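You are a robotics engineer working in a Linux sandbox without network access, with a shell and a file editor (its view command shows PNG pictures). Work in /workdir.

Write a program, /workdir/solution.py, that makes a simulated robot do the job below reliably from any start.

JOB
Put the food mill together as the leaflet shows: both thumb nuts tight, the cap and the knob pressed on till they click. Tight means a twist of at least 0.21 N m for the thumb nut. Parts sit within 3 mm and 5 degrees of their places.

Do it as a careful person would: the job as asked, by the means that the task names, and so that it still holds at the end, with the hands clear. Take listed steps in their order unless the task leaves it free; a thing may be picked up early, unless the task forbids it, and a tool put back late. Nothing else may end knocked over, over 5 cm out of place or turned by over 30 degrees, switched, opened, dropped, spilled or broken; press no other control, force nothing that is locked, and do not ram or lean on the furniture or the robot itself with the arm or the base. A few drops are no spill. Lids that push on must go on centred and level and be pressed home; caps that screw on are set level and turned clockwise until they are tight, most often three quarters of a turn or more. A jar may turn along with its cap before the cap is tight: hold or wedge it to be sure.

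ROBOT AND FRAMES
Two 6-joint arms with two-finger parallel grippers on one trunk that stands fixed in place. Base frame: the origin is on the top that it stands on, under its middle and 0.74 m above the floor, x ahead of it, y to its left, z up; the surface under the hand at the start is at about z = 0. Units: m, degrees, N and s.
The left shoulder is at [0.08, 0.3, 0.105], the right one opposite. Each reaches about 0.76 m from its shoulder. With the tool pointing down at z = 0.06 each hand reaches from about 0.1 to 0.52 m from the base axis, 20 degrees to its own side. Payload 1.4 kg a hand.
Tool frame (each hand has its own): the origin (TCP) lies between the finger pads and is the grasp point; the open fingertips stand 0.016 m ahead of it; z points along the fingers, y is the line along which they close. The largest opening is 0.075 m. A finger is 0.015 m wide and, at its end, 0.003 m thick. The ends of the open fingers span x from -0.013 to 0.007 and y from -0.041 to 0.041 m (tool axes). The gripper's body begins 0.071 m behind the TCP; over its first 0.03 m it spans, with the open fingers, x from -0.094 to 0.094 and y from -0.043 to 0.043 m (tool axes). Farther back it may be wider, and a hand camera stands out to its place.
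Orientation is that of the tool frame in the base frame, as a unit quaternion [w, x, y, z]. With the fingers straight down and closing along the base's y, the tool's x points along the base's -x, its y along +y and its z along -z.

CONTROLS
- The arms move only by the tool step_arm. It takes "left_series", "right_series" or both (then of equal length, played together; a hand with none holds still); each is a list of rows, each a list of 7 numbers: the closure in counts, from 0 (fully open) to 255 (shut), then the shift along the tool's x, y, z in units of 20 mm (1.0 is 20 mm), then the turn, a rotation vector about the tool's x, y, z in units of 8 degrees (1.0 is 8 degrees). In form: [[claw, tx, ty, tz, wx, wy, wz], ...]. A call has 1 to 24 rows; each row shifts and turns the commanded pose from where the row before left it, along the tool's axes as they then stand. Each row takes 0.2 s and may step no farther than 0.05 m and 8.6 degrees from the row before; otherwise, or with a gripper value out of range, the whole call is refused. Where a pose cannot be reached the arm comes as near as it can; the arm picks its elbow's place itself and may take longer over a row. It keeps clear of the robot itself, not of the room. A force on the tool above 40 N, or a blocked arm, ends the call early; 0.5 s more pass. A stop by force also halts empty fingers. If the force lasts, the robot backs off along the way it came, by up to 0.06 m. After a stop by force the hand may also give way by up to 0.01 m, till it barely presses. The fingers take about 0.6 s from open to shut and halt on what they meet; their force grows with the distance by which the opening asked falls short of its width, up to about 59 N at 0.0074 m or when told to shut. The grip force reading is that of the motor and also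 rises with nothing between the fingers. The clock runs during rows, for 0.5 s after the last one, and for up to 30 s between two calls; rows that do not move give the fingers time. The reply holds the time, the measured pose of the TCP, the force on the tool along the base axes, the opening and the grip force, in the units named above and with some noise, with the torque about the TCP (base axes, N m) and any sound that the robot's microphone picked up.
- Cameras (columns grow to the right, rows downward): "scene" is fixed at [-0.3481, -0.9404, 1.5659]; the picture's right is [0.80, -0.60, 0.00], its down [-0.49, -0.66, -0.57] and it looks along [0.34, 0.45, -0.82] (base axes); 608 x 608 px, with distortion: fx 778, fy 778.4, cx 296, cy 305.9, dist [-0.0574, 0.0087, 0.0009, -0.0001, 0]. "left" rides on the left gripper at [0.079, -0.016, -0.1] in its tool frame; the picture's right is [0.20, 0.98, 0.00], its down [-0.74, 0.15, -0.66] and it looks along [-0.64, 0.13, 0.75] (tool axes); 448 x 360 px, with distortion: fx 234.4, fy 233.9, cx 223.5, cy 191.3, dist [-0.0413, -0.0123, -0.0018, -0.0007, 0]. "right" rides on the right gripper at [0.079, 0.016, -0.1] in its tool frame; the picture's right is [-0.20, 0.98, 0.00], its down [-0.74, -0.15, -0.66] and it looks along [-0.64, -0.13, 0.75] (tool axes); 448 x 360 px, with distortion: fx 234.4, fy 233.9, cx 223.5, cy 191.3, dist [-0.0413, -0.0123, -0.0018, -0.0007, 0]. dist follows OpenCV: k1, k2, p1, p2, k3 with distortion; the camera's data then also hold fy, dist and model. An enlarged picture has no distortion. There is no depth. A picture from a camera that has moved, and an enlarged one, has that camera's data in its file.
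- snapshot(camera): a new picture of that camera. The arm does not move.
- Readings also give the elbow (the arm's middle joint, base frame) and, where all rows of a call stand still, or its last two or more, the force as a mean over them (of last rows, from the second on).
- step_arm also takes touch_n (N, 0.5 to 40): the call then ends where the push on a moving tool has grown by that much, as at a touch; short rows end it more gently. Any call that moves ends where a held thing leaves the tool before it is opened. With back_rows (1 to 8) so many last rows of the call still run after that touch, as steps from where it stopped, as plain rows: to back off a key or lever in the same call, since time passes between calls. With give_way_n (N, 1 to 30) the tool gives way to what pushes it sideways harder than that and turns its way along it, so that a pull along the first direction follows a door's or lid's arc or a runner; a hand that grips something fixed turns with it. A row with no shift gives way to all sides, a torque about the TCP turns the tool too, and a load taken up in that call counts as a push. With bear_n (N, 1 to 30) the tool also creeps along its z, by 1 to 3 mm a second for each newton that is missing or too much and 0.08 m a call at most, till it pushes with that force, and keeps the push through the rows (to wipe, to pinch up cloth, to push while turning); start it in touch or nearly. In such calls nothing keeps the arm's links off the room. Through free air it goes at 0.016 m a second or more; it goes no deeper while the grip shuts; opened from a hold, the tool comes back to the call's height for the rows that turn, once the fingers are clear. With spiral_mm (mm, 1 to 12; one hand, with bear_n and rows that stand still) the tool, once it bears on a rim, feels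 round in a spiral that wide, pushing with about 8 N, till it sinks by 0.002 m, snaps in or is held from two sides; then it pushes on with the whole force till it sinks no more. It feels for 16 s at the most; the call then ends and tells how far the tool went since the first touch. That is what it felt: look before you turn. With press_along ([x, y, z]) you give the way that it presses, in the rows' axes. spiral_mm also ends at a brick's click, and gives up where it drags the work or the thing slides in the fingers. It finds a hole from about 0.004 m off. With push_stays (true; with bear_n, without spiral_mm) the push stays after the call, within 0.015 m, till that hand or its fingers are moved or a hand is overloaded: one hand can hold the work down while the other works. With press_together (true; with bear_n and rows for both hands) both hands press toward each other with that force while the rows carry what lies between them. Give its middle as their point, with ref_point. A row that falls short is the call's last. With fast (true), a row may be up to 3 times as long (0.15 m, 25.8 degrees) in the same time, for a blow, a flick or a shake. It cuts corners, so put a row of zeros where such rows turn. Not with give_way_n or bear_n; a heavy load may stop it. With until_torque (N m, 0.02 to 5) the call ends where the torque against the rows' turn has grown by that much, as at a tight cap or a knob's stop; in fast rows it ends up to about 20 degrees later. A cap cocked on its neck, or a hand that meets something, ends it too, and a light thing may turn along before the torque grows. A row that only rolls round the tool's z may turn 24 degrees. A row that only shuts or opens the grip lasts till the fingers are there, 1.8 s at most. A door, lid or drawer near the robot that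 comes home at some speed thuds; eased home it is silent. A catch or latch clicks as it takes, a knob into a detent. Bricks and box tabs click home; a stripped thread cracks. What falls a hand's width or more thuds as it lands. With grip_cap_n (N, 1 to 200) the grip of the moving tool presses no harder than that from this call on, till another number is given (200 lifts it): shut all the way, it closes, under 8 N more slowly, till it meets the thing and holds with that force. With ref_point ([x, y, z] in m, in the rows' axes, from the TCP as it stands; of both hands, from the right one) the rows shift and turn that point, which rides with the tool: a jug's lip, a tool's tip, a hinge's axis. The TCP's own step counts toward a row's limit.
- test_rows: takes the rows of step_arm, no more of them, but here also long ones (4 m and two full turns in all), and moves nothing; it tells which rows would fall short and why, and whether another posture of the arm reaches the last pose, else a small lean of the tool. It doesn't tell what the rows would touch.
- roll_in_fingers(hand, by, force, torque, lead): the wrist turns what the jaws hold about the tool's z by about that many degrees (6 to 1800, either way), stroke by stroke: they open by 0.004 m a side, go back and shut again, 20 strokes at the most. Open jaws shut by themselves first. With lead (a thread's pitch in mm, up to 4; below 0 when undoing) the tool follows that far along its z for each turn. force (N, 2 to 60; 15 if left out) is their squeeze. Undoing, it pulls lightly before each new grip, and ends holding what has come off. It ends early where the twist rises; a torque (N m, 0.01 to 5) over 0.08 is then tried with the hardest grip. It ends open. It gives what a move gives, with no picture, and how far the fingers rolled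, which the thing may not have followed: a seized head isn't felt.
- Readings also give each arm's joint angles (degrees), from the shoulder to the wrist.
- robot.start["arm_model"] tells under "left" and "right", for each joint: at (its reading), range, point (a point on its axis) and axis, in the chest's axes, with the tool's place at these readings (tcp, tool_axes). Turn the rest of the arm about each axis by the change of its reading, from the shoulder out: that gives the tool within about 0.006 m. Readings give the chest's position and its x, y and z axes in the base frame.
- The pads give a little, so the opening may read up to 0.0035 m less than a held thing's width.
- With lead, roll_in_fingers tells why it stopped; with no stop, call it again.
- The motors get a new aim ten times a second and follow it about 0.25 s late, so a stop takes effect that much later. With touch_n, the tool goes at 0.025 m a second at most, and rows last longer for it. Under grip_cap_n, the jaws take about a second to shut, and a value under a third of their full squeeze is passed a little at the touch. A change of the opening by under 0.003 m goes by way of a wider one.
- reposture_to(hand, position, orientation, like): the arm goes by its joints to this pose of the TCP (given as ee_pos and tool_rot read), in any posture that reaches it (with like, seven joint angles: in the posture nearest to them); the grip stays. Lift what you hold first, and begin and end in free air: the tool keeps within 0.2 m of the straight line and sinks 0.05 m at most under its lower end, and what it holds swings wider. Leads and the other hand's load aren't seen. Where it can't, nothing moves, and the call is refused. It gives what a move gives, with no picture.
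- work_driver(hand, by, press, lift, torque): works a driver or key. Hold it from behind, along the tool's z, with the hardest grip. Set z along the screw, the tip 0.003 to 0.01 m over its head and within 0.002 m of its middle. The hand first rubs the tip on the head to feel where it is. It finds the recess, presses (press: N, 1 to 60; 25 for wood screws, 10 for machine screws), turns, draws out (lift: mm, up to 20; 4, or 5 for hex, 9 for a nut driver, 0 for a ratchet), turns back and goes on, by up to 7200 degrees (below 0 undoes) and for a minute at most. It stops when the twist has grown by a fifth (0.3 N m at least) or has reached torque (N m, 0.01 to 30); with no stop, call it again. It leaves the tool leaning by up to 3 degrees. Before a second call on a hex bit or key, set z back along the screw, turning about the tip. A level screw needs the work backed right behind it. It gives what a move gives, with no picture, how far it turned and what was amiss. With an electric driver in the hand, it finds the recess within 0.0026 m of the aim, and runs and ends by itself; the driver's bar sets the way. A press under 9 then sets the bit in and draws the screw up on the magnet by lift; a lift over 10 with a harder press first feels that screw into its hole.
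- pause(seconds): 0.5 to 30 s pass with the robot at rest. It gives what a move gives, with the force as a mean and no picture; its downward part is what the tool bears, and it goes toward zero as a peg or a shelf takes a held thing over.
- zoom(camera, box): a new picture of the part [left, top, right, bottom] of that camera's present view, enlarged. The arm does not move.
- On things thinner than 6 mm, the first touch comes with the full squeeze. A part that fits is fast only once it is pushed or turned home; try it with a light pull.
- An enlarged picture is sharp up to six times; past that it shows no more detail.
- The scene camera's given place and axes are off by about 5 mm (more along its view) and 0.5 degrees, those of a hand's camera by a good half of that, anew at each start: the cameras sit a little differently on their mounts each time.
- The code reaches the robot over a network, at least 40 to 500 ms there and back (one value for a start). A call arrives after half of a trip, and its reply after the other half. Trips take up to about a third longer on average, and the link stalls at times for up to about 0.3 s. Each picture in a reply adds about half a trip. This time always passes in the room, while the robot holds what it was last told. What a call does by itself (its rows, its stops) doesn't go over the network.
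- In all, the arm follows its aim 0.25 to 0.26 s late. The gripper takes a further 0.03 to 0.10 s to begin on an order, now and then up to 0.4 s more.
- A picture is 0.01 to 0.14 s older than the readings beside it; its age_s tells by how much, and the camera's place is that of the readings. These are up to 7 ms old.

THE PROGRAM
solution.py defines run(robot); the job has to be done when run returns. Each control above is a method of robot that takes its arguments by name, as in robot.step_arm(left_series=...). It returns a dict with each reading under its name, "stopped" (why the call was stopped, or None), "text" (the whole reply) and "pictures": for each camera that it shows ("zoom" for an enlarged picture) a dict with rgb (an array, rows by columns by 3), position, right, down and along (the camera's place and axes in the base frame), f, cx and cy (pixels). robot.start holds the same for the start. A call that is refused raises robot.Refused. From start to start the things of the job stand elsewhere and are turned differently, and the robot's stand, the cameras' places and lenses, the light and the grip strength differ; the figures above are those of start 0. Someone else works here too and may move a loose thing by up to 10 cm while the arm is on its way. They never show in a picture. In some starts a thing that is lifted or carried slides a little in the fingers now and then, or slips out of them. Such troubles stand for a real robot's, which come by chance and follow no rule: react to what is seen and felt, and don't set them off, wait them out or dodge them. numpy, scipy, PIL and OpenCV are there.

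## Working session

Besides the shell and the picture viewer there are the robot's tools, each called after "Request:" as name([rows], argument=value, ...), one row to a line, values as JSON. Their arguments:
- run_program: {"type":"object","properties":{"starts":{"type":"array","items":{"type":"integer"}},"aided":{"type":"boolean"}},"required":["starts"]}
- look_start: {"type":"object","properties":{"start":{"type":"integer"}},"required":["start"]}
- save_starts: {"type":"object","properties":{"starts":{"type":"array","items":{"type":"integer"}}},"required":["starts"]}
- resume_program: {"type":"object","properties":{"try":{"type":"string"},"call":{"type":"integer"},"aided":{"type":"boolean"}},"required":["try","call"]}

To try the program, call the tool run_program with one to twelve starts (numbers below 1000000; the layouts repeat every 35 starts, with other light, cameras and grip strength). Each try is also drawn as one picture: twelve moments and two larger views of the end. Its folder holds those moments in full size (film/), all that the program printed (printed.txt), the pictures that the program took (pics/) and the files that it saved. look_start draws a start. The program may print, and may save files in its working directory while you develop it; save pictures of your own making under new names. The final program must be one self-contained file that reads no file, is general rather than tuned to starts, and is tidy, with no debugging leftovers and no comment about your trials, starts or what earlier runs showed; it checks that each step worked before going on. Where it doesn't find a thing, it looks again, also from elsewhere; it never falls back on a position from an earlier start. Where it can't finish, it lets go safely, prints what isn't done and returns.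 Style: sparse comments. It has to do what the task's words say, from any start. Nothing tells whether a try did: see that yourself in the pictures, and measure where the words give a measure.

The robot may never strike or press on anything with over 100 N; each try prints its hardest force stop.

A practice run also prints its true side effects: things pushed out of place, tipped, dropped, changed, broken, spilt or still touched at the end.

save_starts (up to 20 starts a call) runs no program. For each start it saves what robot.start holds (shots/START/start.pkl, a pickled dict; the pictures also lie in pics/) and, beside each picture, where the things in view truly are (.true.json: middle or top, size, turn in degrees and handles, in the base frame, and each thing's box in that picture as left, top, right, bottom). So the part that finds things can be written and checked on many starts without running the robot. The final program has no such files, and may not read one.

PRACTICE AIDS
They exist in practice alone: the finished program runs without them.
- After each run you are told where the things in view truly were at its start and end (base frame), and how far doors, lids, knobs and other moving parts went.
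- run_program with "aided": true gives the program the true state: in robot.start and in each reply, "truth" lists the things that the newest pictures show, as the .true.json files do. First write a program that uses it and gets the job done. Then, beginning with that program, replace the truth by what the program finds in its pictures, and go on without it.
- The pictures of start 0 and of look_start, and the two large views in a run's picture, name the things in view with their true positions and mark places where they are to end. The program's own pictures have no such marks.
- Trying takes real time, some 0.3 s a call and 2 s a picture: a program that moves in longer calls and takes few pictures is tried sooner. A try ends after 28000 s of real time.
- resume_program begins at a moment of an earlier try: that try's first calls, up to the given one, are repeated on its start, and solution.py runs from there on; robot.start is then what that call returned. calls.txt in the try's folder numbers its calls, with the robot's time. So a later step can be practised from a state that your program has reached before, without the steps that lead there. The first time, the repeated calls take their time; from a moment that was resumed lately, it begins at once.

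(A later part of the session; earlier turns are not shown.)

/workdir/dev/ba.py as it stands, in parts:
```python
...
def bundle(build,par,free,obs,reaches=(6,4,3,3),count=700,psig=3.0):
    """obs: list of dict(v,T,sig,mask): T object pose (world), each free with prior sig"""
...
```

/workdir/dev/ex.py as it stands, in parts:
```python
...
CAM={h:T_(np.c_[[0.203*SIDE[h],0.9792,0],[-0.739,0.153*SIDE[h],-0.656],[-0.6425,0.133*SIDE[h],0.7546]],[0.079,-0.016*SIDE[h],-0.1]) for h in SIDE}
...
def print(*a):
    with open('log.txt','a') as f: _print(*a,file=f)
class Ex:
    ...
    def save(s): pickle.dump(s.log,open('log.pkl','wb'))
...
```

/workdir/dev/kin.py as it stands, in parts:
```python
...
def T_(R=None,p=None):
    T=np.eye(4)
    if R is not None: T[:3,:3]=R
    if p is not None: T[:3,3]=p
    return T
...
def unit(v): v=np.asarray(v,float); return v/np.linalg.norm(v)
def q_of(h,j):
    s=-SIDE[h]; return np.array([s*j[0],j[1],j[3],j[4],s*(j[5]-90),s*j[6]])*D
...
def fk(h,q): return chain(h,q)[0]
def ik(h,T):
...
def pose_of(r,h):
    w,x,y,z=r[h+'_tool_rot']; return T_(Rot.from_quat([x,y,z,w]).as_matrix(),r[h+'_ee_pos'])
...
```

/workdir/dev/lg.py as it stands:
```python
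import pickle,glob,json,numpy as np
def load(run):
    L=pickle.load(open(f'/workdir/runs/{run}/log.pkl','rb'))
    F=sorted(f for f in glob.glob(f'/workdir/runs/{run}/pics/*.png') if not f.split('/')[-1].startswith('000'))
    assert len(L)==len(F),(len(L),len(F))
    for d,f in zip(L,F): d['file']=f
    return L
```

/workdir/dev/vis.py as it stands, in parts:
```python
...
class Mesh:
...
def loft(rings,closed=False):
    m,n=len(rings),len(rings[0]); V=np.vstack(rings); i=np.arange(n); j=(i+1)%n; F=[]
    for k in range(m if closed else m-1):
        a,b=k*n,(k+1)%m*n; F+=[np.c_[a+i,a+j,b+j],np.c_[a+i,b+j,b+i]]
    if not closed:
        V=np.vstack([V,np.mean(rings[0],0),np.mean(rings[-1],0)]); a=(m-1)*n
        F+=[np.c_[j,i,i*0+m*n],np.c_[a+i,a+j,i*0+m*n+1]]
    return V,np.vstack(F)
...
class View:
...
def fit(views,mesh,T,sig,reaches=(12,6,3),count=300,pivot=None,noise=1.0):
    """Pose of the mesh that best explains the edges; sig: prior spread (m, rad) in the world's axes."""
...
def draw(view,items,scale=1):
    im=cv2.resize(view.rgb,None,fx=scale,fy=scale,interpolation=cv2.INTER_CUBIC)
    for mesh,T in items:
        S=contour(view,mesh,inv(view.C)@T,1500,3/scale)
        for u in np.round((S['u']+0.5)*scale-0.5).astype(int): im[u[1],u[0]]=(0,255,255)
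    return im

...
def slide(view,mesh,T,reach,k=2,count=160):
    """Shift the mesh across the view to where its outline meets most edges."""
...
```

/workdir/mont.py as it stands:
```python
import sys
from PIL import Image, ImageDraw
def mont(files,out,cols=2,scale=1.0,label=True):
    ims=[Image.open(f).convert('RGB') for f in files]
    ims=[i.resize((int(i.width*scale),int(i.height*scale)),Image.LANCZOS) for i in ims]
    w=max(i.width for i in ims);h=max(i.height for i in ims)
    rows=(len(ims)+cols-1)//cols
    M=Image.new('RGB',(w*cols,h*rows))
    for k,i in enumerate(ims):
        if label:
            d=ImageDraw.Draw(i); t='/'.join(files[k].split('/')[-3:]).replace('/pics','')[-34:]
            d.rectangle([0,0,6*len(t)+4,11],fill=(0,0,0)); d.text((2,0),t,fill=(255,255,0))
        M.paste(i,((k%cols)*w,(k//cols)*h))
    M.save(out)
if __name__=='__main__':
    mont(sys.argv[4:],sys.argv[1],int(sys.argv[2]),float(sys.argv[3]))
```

```bash
cd /workdir; cat > /tmp/fr2.py <<'EOF'
import sys; sys.path.insert(0,'/workdir/dev')
from kin import *
import pickle,glob
np.set_printoptions(precision=2,suppress=True,linewidth=170,sign='+',floatmode='fixed')
L=pickle.load(open('runs/008_start3/fr.pkl','rb')); h='right'
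for d in L:
    if d['st'] in(0,1) and d['trial']<14:
        M=pose_of(d['r'],h); qj=q_of(h,d['r'][h+'_joint angles']); q=ik(h,T_(fk(h,qj)[:3,:3],M[:3,3]))
        print(d['st'],d['it'],(d['cmd'][h]-d['goal'][h])/D,(q-d['goal'][h])/D,d['r'][h+'_ft_force'])
EOF
python3 /tmp/fr2.py
```

```text
0 0 [+0.00 +0.00 +0.00 +0.00 +0.00 +0.00] [+0.04 -0.04 -0.51 +0.25 +0.07 -0.06] [1.2, 0.2, 1.1]
0 1 [-0.05 +0.05 +0.50 -0.24 -0.09 +0.05] [+0.20 -0.01 +0.50 +0.01 +0.19 -0.01] [-0.8, 1.2, 0.9]
0 2 [-0.24 +0.07 -0.01 -0.25 -0.26 +0.07] [-0.13 -0.09 +0.44 +0.05 -0.02 -0.03] [-0.1, 2.0, -2.2]
0 3 [-0.12 +0.13 -0.44 -0.32 -0.25 +0.09] [-0.09 +0.00 +0.02 +0.09 -0.01 +0.00] [-1.5, 0.9, -1.4]
0 4 [-0.02 +0.11 -0.45 -0.42 -0.22 +0.11] [+0.03 +0.01 +0.04 +0.06 -0.03 -0.07] [-1.1, 0.1, -0.9]
0 5 [-0.05 +0.09 -0.47 -0.49 -0.19 +0.17] [-0.08 +0.04 -0.11 +0.08 -0.01 +0.01] [0.2, 0.5, 0.1]
1 0 [-0.24 -0.40 -0.44 -0.55 +0.36 +0.32] [-0.17 -0.01 +0.27 +0.15 -0.31 -0.14] [0.8, 1.0, -0.6]
1 1 [+0.24 -0.40 -0.69 -0.72 +0.67 +0.48] [-0.03 -0.03 -0.27 -0.08 +0.03 -0.20] [-0.1, 0.6, 0.5]
1 2 [+0.24 -0.40 +0.44 -0.72 +0.67 +0.67] [-0.22 -0.06 +0.03 -0.05 +0.07 -0.09] [1.8, 0.2, 1.9]
1 3 [+0.48 +0.40 +0.44 +0.44 +0.67 +0.81] [-0.08 -0.03 +0.24 +0.11 +0.35 +0.25] [0.6, 0.9, 0.9]
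1 4 [+0.57 +0.47 -0.44 -0.44 -0.36 -0.32] [+0.11 +0.05 +0.30 -0.13 -0.02 -0.26] [-1.7, 0.2, -1.1]
1 5 [-0.24 -0.40 -0.71 +0.44 -0.36 +0.32] [-0.24 +0.09 +0.08 +0.05 -0.14 -0.21] [0.7, 0.5, -1.7]
0 0 [+0.00 +0.00 +0.00 +0.00 +0.00 +0.00] [-0.13 +0.25 -0.49 +0.18 +0.55 +0.08] [0.5, -0.5, 0.1]
0 1 [+0.14 -0.25 +0.50 -0.19 -0.53 -0.04] [-0.06 +0.04 +0.02 +0.08 -0.00 -0.05] [1.4, -0.8, 0.4]
0 2 [+0.21 -0.33 +0.50 -0.30 -0.51 +0.00] [-0.06 +0.04 +0.02 +0.08 -0.00 -0.05] [0.3, -0.3, 1.4]
0 3 [+0.29 -0.41 +0.51 -0.42 -0.49 +0.05] [-0.04 -0.03 +0.02 +0.16 +0.01 -0.02] [1.5, -0.4, 0.7]
0 4 [+0.34 -0.38 +0.50 -0.58 -0.48 +0.07] [-0.07 -0.03 +0.01 +0.15 -0.00 -0.05] [0.3, -0.1, 0.9]
0 5 [+0.43 -0.36 +0.49 -0.73 -0.46 +0.12] [-0.05 -0.15 +0.15 -0.06 +0.01 -0.13] [1.9, 0.6, 2.6]
1 0 [-0.24 +0.40 -0.44 +0.44 +0.36 +0.32] [-0.14 -0.40 +0.58 +0.02 +0.12 +0.05] [-1.0, 0.6, -2.1]
1 1 [+0.24 +0.80 -1.03 +0.44 -0.36 +0.32] [-0.07 +0.15 -0.10 -0.04 -0.19 +0.02] [-1.0, 0.7, -0.9]
1 2 [+0.31 -0.40 +0.44 +0.44 +0.36 +0.32] [+0.13 +0.15 -0.10 +0.26 +0.05 +0.01] [1.0, 0.3, 1.6]
1 3 [-0.24 -0.55 +0.54 -0.44 -0.36 +0.32] [-0.34 +0.16 -0.12 +0.17 -0.18 +0.05] [0.5, 0.4, -0.5]
1 4 [+0.24 -0.72 +0.67 -0.61 +0.36 +0.32] [+0.02 -0.26 +0.05 +0.02 +0.25 +0.11] [0.7, -0.1, 1.2]
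1 5 [+0.24 +0.40 -0.44 -0.61 -0.36 -0.32] [+0.03 -0.23 +0.02 -0.08 -0.39 -0.19] [-1.8, 0.9, -1.4]
0 0 [+0.00 +0.00 +0.00 +0.00 +0.00 +0.00] [-0.30 -0.27 -0.54 -0.21 +0.19 -0.23] [0.1, 0.5, -0.4]
0 1 [+0.30 +0.26 +0.55 +0.20 -0.20 +0.21] [+0.00 -0.06 -0.25 -0.11 +0.22 +0.07] [-1.0, -1.4, 0.0]
0 2 [+0.30 +0.31 +0.80 +0.30 -0.40 +0.14] [-0.03 -0.14 +0.52 -0.19 -0.02 -0.16] [1.1, -0.9, 0.6]
0 3 [+0.36 +0.40 +0.33 +0.45 -0.35 +0.32] [+0.06 +0.01 +0.36 +0.11 +0.01 -0.07] [-0.5, 0.7, -0.3]
0 4 [+0.31 +0.39 -0.03 +0.34 -0.34 +0.36] [+0.05 +0.06 +0.31 +0.21 +0.00 -0.08] [-0.4, -0.6, -0.6]
0 5 [+0.29 +0.35 -0.36 +0.15 -0.32 +0.43] [-0.04 +0.09 +0.12 +0.17 +0.01 -0.07] [-0.3, -0.5, -0.2]
1 0 [+0.34 -0.40 -0.49 -0.44 -0.36 +0.50] [-0.15 -0.44 +0.51 -0.09 -0.39 -0.69] [-0.2, -0.1, -1.5]
1 1 [+0.48 +0.40 -1.00 +0.44 +0.36 +1.15] [+0.11 -0.04 -0.61 +0.23 +0.03 +0.27] [0.1, -0.9, 0.2]
1 2 [-0.24 +0.40 +0.44 -0.44 +0.36 -0.32] [-0.20 -0.03 +0.33 +0.08 +0.02 -0.04] [-0.5, 0.5, -1.3]
1 3 [+0.24 +0.40 -0.44 -0.53 +0.36 -0.32] [+0.04 -0.15 +0.49 -0.16 -0.06 -0.10] [-0.2, 0.4, -1.7]
1 4 [-0.24 +0.55 -0.93 +0.44 +0.36 +0.32] [-0.21 +0.08 -0.13 +0.04 +0.02 +0.05] [-0.9, 0.3, -0.8]
1 5 [+0.24 -0.40 +0.44 +0.44 +0.36 -0.32] [-0.04 -0.01 -0.10 +0.10 +0.01 -0.29] [1.5, 0.2, 0.4]
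0 0 [+0.00 +0.00 +0.00 +0.00 +0.00 +0.00] [-0.57 -0.70 +0.11 +0.62 -0.00 -0.64] [-0.3, -1.4, 1.1]
0 1 [+0.54 +0.66 -0.09 -0.65 -0.04 +0.61] [+0.18 +0.07 +0.10 -0.04 +0.01 +0.10] [-0.3, 0.5, -0.2]
0 2 [+0.35 +0.60 -0.20 -0.60 -0.07 +0.50] [+0.11 +0.07 +0.08 -0.01 -0.01 +0.04] [-0.5, -0.9, -0.8]
0 3 [+0.23 +0.54 -0.29 -0.58 -0.07 +0.44] [-0.05 +0.11 +0.01 +0.02 +0.00 -0.03] [-1.0, 1.2, 0.0]
0 4 [+0.30 +0.44 -0.30 -0.59 -0.06 +0.46] [+0.04 +0.10 +0.04 +0.00 -0.00 +0.06] [-0.7, 0.8, -1.0]
0 5 [+0.26 +0.35 -0.35 -0.58 -0.06 +0.39] [+0.02 +0.12 +0.02 -0.01 -0.01 +0.05] [-0.8, 0.3, -0.8]
1 0 [-0.24 +0.40 +0.44 +0.44 +0.36 -0.32] [+0.12 -0.40 +0.30 +0.12 -0.18 +0.22] [0.9, 0.6, 0.6]
1 1 [-0.34 +0.80 -0.44 -0.44 +0.58 -0.49] [+0.15 +0.25 +0.19 +0.08 +0.22 +0.24] [-1.4, -0.2, -2.3]
1 2 [-0.48 -0.40 -0.63 -0.52 -0.36 -0.71] [+0.36 -0.20 +0.02 +0.00 +0.13 +0.25] [0.3, -0.3, -2.4]
1 3 [-0.83 +0.40 -0.63 -0.52 -0.47 -0.94] [-0.48 +0.08 -0.44 +0.08 -0.19 -0.19] [-0.8, 0.9, -1.7]
1 4 [+0.24 -0.40 +0.44 -0.58 +0.36 +0.32] [-0.17 -0.11 +0.04 -0.01 -0.18 -0.18] [1.2, -1.2, 1.7]
1 5 [+0.41 +0.40 +0.44 -0.58 +0.54 +0.50] [-0.01 -0.09 +0.38 -0.06 +0.14 +0.17] [-0.2, 1.1, -0.2]
```

```bash
cd /workdir
python3 - <<'EOF'
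import sys; sys.path.insert(0,'dev')
from ba import *
for run in ('005_start3','005_start4','006_start3'):
    L=load(run); print(run,[(d['file'][-12:-4],d['tag']) for d in L if 'fing' in d['tag'] or 'side' in d['tag'] or 'front' in d['tag'] or 'grip' in d['tag']])
L=load('005_start4'); print([(d['file'][-13:-4],d['tag']) for d in L][-14:])
im=[np.array(Image.open(f).convert('RGB')).astype(np.float32) for f in glob.glob('runs/004_start*/pics/*_right.png') if 'start1/' in f]
a=np.median(im,0); a=(np.clip(a/120,0,1)**0.7*255).astype(np.uint8)
Image.fromarray(a[130:]).resize((1344,690),Image.BICUBIC).save('/tmp/m1.png')
EOF
```

```text
005_start3 [('123_zoom', 'fing'), ('125_zoom', 'fing'), ('127_zoom', 'fing'), ('129_zoom', 'fing')]
005_start4 [('137_zoom', 'fing'), ('140_zoom', 'fing'), ('142_zoom', 'fing'), ('144_zoom', 'fing')]
006_start3 [('019_zoom', 'side'), ('020_zoom', 'side'), ('022_zoom', 'side'), ('023_zoom', 'side'), ('027_zoom', 'side2'), ('028_zoom', 'side2'), ('030_zoom', 'side2'), ('031_zoom', 'side2')]
[('120_right', 'cal'), ('/121_zoom', 'mill hopper'), ('123_right', 'cal'), ('/124_zoom', 'mill paddle'), ('127_right', 'cal'), ('/128_zoom', 'mill paddle'), ('/130_zoom', 'hand'), ('/133_zoom', 'hand'), ('/135_zoom', 'hand'), ('/137_zoom', 'fing'), ('/140_zoom', 'fing'), ('/142_zoom', 'fing'), ('/144_zoom', 'fing'), ('/145_zoom', 'hand')]
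```

View /tmp/m1.png

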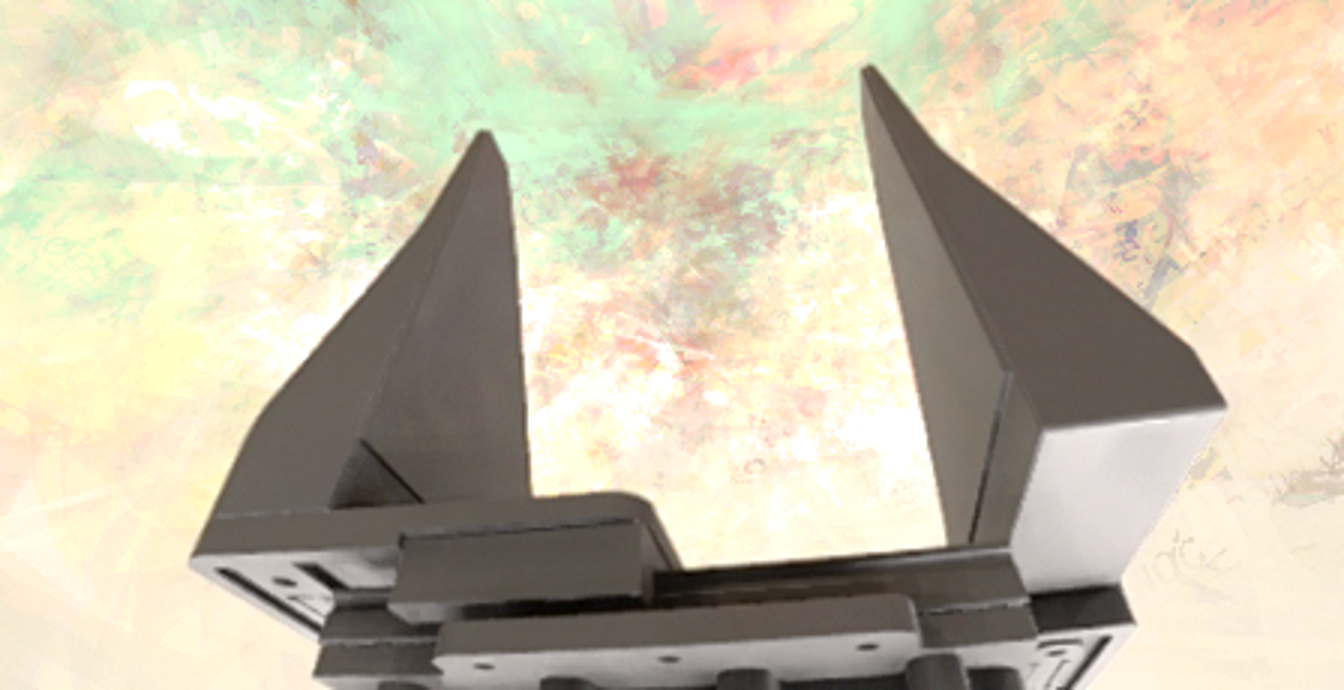

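```bash
cd /workdir; cat > dev/fitfinger.py <<'EOF'
from ba import *
import pickle
def finger(p,s,w):
    R=[]
    for z,xa,xb,t,i in ((p['z3'],p['x3'],p['f3'],p['t3'],0),(p['z2'],p['x2'],p['f2'],p['t2'],0),(p['z1'],p['x1'],p['f1'],p['t1'],0),(p['zt'],p['x0'],p['f0'],p['t0'],0)):
        y0,y1=sorted((s*(w/2+p['g']),s*(w/2+p['g']+t))); R.append(np.array([[xb,y1,z],[xa,y1,z],[xa,y0,z],[xb,y0,z]]))
    return loft(R)
def hand(p): return Mesh(finger(p,1,75),finger(p,-1,75))
P=dict(g=0,zt=16,x0=-6,f0=6.5,t0=3,z1=-8,x1=-27,f1=6.5,t1=6,z2=-54,x2=-70,f2=6.5,t2=32,z3=-64,x3=-79,f3=6.5,t3=35)
obs=[]
for k in range(20):
    st=pickle.load(open(f'/workdir/shots/{k}/start.pkl','rb'))
    for h in SIDE:
        v=View(st['pictures'][h]); T=pose_of(st,h); m=np.zeros((360,448),bool); m[285:]=True
        obs.append(dict(v=v,T=T,c=v.C[:3,3].copy(),sig=np.r_[[0.002]*3,[0.3*D]*3],mask=m,h=h,k=k))
m=hand(P)
for o in obs:
    T,s=slide(o['v'],m,o['T'],10,1); o['T0']=o['T']; o['x']=np.r_[T[:3,3]-o['T'][:3,3],0,0,0]; o['T']=T
free=['x0','t0','z1','x1','t1','z2','x2','t2','t3','x3','g','f0','f1','f2','zt']
P=bundle(hand,P,free,obs,(10,8,6,4,3,3),400,5.0)
P=bundle(hand,P,free,obs,(4,3,3),400,5.0)
for h in SIDE:
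    X=np.array([np.r_[o['T0'][:3,:3].T@o['x'][:3]*1000,o['T0'][:3,:3].T@o['x'][3:]/D] for o in obs if o['h']==h]); print(h,X.mean(0),X.std(0))
    X=np.array([(inv(o['T0'])@o['T'])[:3,3]*1000 for o in obs if o['h']==h]); print(h,X.mean(0),X.std(0))
ims=[draw(o['v'],[(hand(P),o['T'])],2)[240:640,80:820] for o in obs[4:8]]
Image.fromarray(np.vstack([np.hstack(ims[:2]),np.hstack(ims[2:])])).save('/tmp/m1.png')
EOF
cd dev; python3 fitfinger.py
```

```text
{'x0': (-0.56, 0.48), 't0': (-1.42, 0.08), 'z1': (-22.48, 0.4), 'x1': (-27.29, 0.58), 't1': (6.94, 0.08), 'z2': (-64.03, 0.15), 'x2': (-51.87, 0.8), 't2': (25.74, 0.17), 't3': (34.44, 0.23), 'x3': (-79.02, 5.0), 'g': (-1.17, 0.22), 'f0': (12.37, 0.38), 'f1': (11.03, 0.39), 'f2': (14.66, 0.36), 'zt': (6.78, 0.58)}
mad 0.3600285999744247 good [0.53 0.49 0.57 0.52 0.35 0.54 0.5  0.44 0.26 0.5  0.65 0.48 0.5  0.28 0.53 0.61 0.52 0.6  0.51 0.59 0.57 0.52 0.55 0.56 0.53 0.35 0.32 0.51 0.53 0.5  0.48 0.36 0.49
 0.45 0.55 0.37 0.57 0.51 0.57 0.48]
{'x0': (1.25, 0.46), 't0': (-1.75, 0.06), 'z1': (-23.68, 0.38), 'x1': (-26.05, 0.57), 't1': (6.84, 0.08), 'z2': (-64.6, 0.14), 'x2': (-49.81, 0.77), 't2': (23.82, 0.16), 't3': (34.81, 0.22), 'x3': (-79.01, 5.0), 'g': (-1.63, 0.21), 'f0': (13.29, 0.37), 'f1': (11.97, 0.38), 'f2': (15.29, 0.36), 'zt': (4.42, 0.53)}
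mad 0.37934014910476954 good [0.55 0.5  0.55 0.53 0.33 0.56 0.56 0.48 0.27 0.53 0.65 0.54 0.51 0.31 0.57 0.63 0.58 0.58 0.54 0.61 0.6  0.58 0.58 0.57 0.52 0.35 0.3  0.53 0.58 0.51 0.52 0.35 0.55
 0.47 0.56 0.54 0.58 0.54 0.54 0.52]
left [ 0.089 -1.21   0.964  0.015  0.055  0.123] [2.26  1.427 1.958 0.194 0.166 0.113]
left [ 0.151 -1.405  1.045] [2.231 1.539 2.019]
right [ 0.477  0.418  0.318 -0.002 -0.017 -0.13 ] [2.25  1.263 2.124 0.208 0.179 0.129]
right [0.412 0.601 0.294] [2.3   1.417 2.195]
```

View /tmp/m1.png

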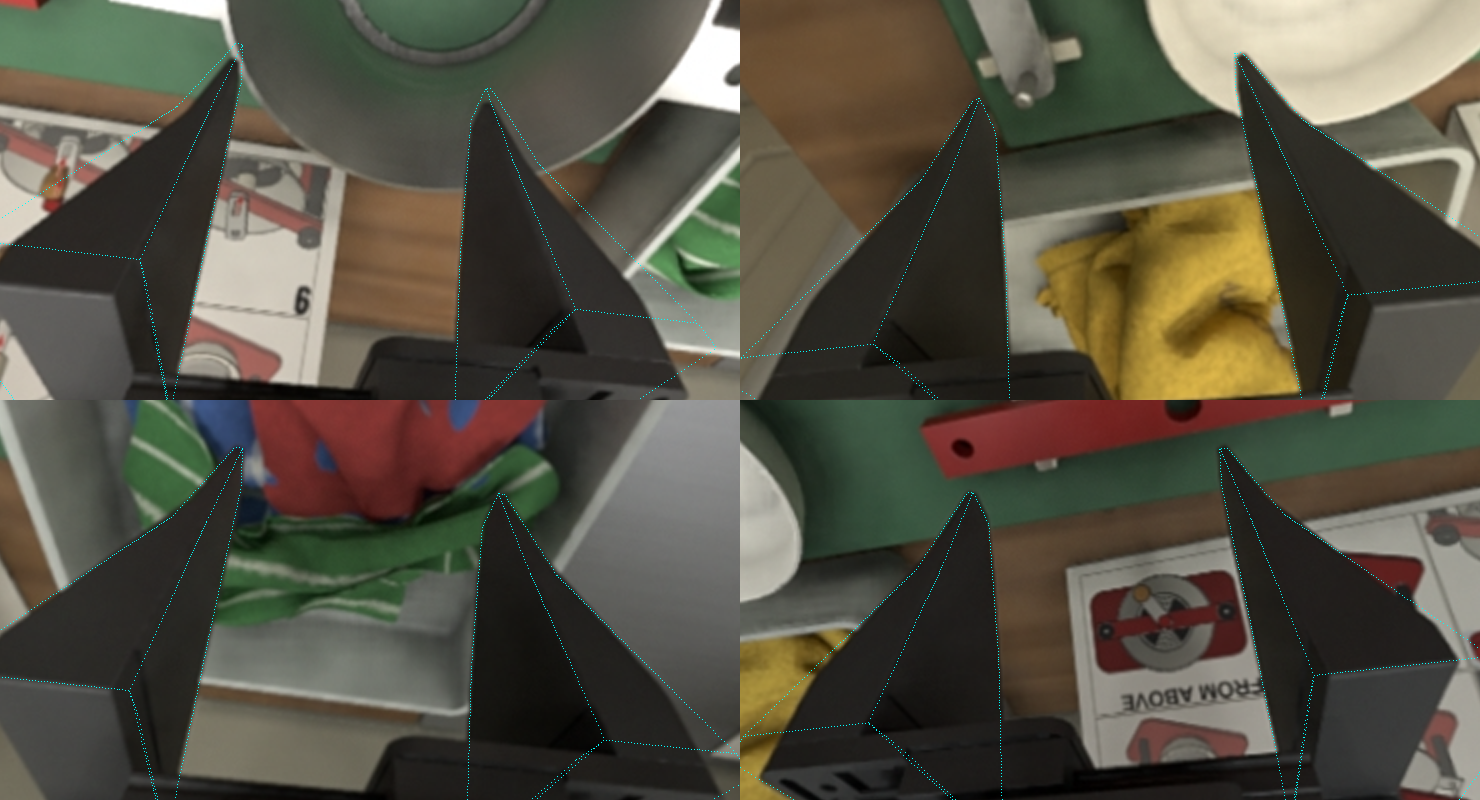

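```bash
cd /workdir/dev; cat > /tmp/tri.py <<'EOF'
import sys; sys.path.insert(0,'/workdir/dev')
from ba import *
from ex import CAM
from scipy.optimize import least_squares
K=np.array([[234.4,0,223.5],[0,233.9,191.3],[0,0,1]]); dist=np.array([-0.0413,-0.0123,-0.0018,-0.0007,0])
def ray(u):
    p=cv2.undistortPoints(np.array([[[(u[0]+.5)/3-.5,(u[1]+.5)/3-.5+130]]],float),K,dist)[0,0]; return CAM['right'][:3,:3]@unit([*p,1])
F=dict(tipin=((864,66),(490,130)),tipout=((873,66),(480,131)),kink=((944,152),(430,218)),corner=((1195,350),(262,412)),inkink=((1010,372),(362,440)))
def res(x):
    c=CAM['right'][:3,3]*1000+x[:3]; r=[]
    for k,(n,(a,b)) in enumerate(F.items()):
        p=x[3+3*k:6+3*k]; r+=list(np.cross(p-c,ray(a)))+list(np.cross(p*[1,-1,1]-c,ray(b)))
    return np.r_[r,(x[3]-6.5)*5,(x[5]-16)*5,x[:3]*0.01]
s=least_squares(res,np.r_[0,0,0,np.tile([6,40,0],len(F))]); print(s.x[:3],s.x[3:].reshape(-1,3),abs(s.fun).max())
c=CAM['right'][:3,3]*1000+s.x[:3]
def on(u,ax,v): d=ray(u); return c+d*(v-c[ax])/d[ax]
yi=s.x[4]
for u in ((508,165),(520,330),(532,495),(490,130),(362,440)): print('L inner',on(u,1,-yi))
for u in ((866,110),(905,330),(947,545),(1043,430),(1010,372)): print('R inner',on(u,1,yi))
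for u in ((1226,405),(1043,430),(192,556),(210,520),(640,495),(660,572),(1015,548),(1135,622)): print('face',on(u,0,s.x[12]))
EOF
python3 /tmp/tri.py; cd ..; python3 mont.py /tmp/m1.png 4 0.7 runs/006_start3/pics/{019,020,023,028}_zoom.png runs/005_start3/pics/{123,125,127,129}_zoom.png
```

```text
[-66.852 -14.875 107.452] [[ 6.5    2.783 16.   ]
 [ 6.862  2.737 15.444]
 [ 6.56   3.228 13.971]
 [ 6.418  4.554 11.189]
 [ 6.975  2.8   10.638]] 1.0745173391886729
L inner [ 5.857 -2.783 15.922]
L inner [ 4.343 -2.783 13.867]
L inner [ 2.989 -2.783 11.978]
L inner [ 6.593 -2.783 15.866]
L inner [ 7.008 -2.783 10.64 ]
R inner [ 5.534  2.783 16.253]
R inner [ 3.353  2.783 13.734]
R inner [ 1.873  2.783 11.234]
R inner [7.212 2.783 9.976]
R inner [ 7.021  2.783 10.588]
face [ 6.418  4.519 10.383]
face [ 6.418  3.049 10.382]
face [ 6.418 -4.65   9.922]
face [ 6.418 -4.63  10.27 ]
face [ 6.418 -0.335 10.195]
face [ 6.418 -0.152  9.552]
face [6.418 2.524 9.487]
face [6.418 3.144 8.907]
```

View /tmp/m1.png

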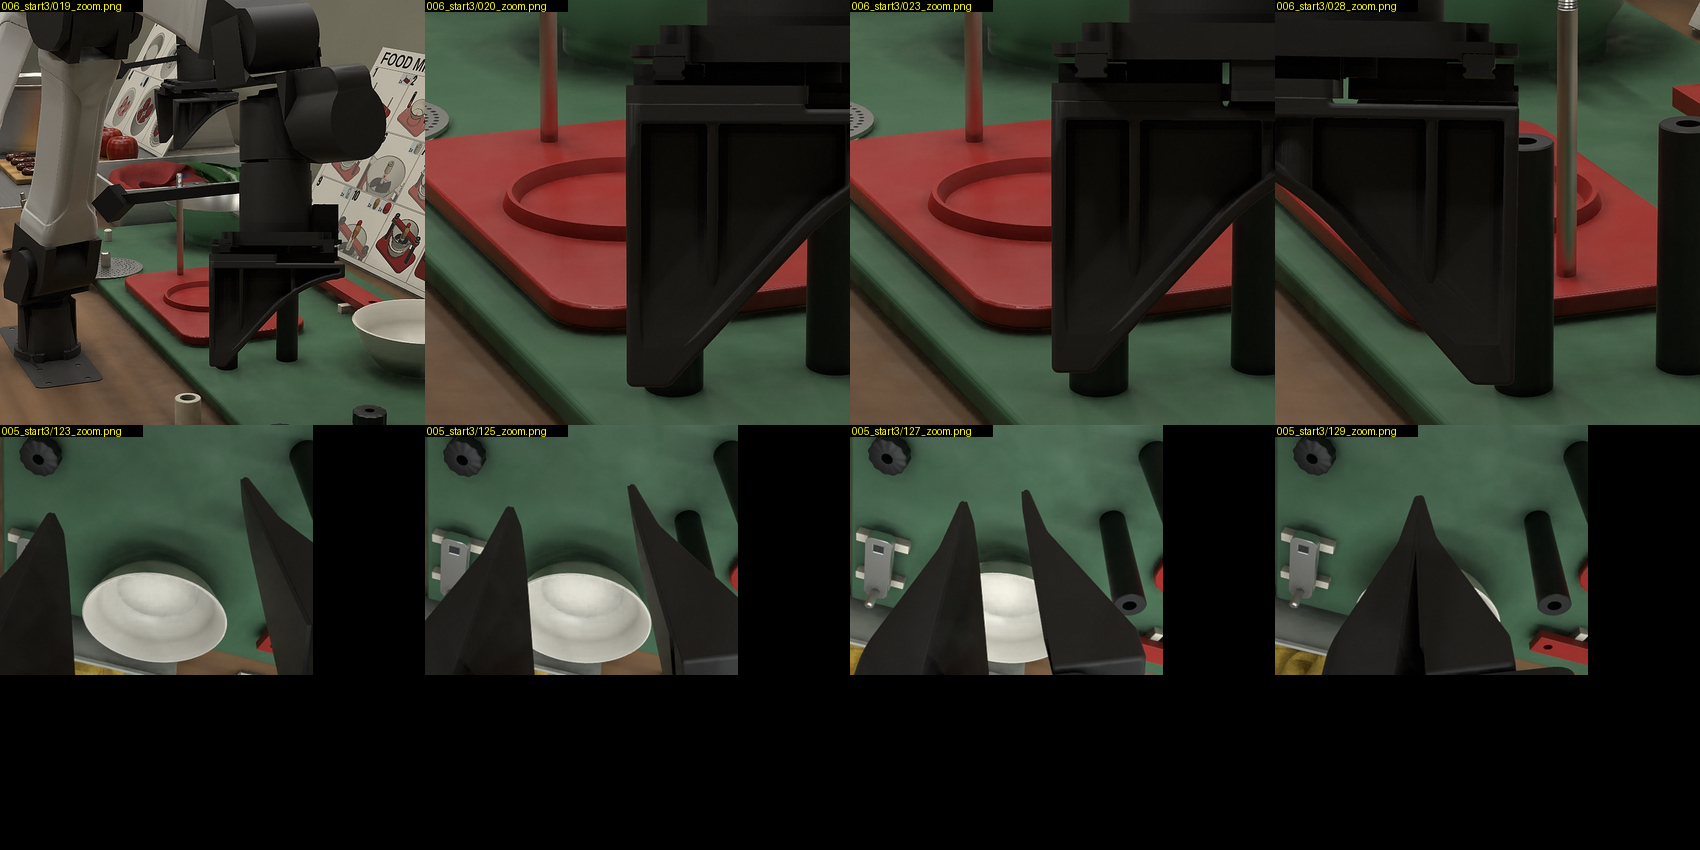

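```bash
cd /workdir/dev; sed -i 's/(x\[5\]-16)\*5,/(x[5]-16)*5,(x[4]-37.5)*5,/' /tmp/tri.py; python3 /tmp/tri.py
```

```text
[ 2.871 -0.972  1.93 ] [[  6.5    37.475  16.   ]
 [ 11.283  36.553   8.646]
 [  7.25   43.108 -11.025]
 [  5.362  60.81  -48.164]
 [ 12.798  37.39  -55.525]] 2.6937112001421184
L inner [ -2.652 -37.475  15.722]
L inner [-22.991 -37.475 -11.878]
L inner [-41.177 -37.475 -37.263]
L inner [  7.236 -37.475  14.973]
L inner [ 12.81  -37.475 -55.237]
R inner [-7.723 37.475 21.152]
R inner [-37.267  37.475 -12.968]
R inner [-57.317  37.475 -46.84 ]
R inner [ 15.005  37.475 -63.872]
R inner [ 12.418  37.475 -55.586]
face [  5.362  60.339 -58.926]
face [  5.362  40.712 -58.94 ]
face [  5.362 -62.094 -65.088]
face [  5.362 -61.819 -60.443]
face [  5.362  -4.47  -61.435]
face [  5.362  -2.027 -70.025]
face [  5.362  33.705 -70.893]
face [  5.362  41.975 -78.642]
```

```bash
cd /workdir; cat > dev/fitfinger.py <<'EOF'
from ba import *
import pickle
def finger(p,s,w):
    R=[]
    for z,xa,t,i in ((p['z3'],p['x3'],p['t3'],p['i3']),(p['z2'],p['x2'],p['t2'],p['i2']),(p['z1'],p['x1'],p['t1'],p['i1']),(p['zt'],p['x0'],p['t0'],p['i0'])):
        y0,y1=sorted((s*(w/2+i),s*(w/2+t))); xb=p['f']; R.append(np.array([[xb,y1,z],[xa,y1,z],[xa,y0,z],[xb,y0,z]]))
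    return loft(R)
def hand(p): return Mesh(finger(p,1,75),finger(p,-1,75))
P=dict(f=6.5,zt=16,x0=-5,t0=2.5,i0=0,z1=-11,x1=-28,t1=6,i1=0.3,z2=-48,x2=-58,t2=23,i2=2,z3=-59,x3=-68,t3=23.5,i3=3)
obs=[]
for k in range(20):
    st=pickle.load(open(f'/workdir/shots/{k}/start.pkl','rb'))
    for h in SIDE:
        v=View(st['pictures'][h]); T=pose_of(st,h); m=np.zeros((360,448),bool); m[285:]=True
        obs.append(dict(v=v,T=T,c=v.C[:3,3].copy(),sig=np.r_[[0.002]*3,[0.25*D]*3],mask=m,h=h,k=k))
def lock(P):
  m=hand(P)
  for o in obs:
    T0=o.setdefault('T0',o['T']); T,s=slide(o['v'],m,T0,12,1); T,sc,H,n=fit([o['v']],m,T,np.r_[[0.003]*3,[0.01*D]*3],(8,5,3)); o['x']=np.r_[T[:3,3]-T0[:3,3],0,0,0]; o['T']=T
free=['x0','t0','z1','x1','t1','z2','x2','t2','t3','i0','i1','i2','i3','z3']
lock(P); P=bundle(hand,P,free,obs,(5,4,3),400,1.0)
lock(P); P=bundle(hand,P,free+['f','zt'],obs,(4,3,3,3),400,1.0)
for h in SIDE:
    X=np.array([np.r_[o['T0'][:3,:3].T@o['x'][:3]*1000,o['T0'][:3,:3].T@o['x'][3:]/D] for o in obs if o['h']==h]); print(h,X.mean(0),X.std(0))
ims=[draw(o['v'],[(hand(P),o['T'])],2)[240:640,80:820] for o in obs[4:8]]
Image.fromarray(np.vstack([np.hstack(ims[:2]),np.hstack(ims[2:])])).save('/tmp/m1.png')
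EOF
cd dev; python3 fitfinger.py
```

```text
{'x0': (-5.89, 0.15), 't0': (2.8, 0.1), 'z1': (-10.7, 0.17), 'x1': (-29.1, 0.22), 't1': (7.6, 0.11), 'z2': (-48.01, 0.23), 'x2': (-62.73, 0.33), 't2': (23.07, 0.15), 't3': (25.57, 0.14), 'i0': (0.02, 0.08), 'i1': (0.87, 0.09), 'i2': (3.5, 0.1), 'i3': (5.39, 0.1), 'z3': (-60.78, 0.17)}
mad 0.13963003541918945 good [0.81 0.78 0.83 0.78 0.86 0.83 0.78 0.68 0.78 0.75 0.87 0.71 0.74 0.36 0.84 0.85 0.83 0.78 0.78 0.76 0.84 0.77 0.8  0.81 0.77 0.78 0.33 0.78 0.84 0.71 0.77 0.75 0.78
 0.76 0.85 0.76 0.84 0.77 0.84 0.74]
{'x0': (-5.44, 0.36), 't0': (2.55, 0.16), 'z1': (-11.82, 0.4), 'x1': (-28.35, 0.44), 't1': (7.35, 0.18), 'z2': (-52.05, 0.32), 'x2': (-65.84, 0.56), 't2': (24.05, 0.23), 't3': (25.18, 0.24), 'i0': (-0.23, 0.14), 'i1': (0.62, 0.15), 'i2': (3.7, 0.16), 'i3': (5.14, 0.16), 'z3': (-61.53, 0.28), 'f': (7.01, 0.32), 'zt': (14.71, 0.45)}
mad 0.13591616810674467 good [0.78 0.82 0.84 0.8  0.86 0.86 0.8  0.7  0.8  0.76 0.88 0.72 0.77 0.63 0.82 0.86 0.84 0.81 0.81 0.79 0.86 0.79 0.82 0.83 0.8  0.79 0.33 0.81 0.85 0.74 0.78 0.77 0.8
 0.74 0.86 0.79 0.86 0.78 0.89 0.76]
left [-0.238 -0.076 -0.289  0.114 -0.016  0.023] [2.768 1.424 2.619 0.185 0.129 0.134]
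right [-0.039 -0.407 -1.155  0.007 -0.018  0.052] [2.694 1.417 2.583 0.113 0.141 0.116]
```

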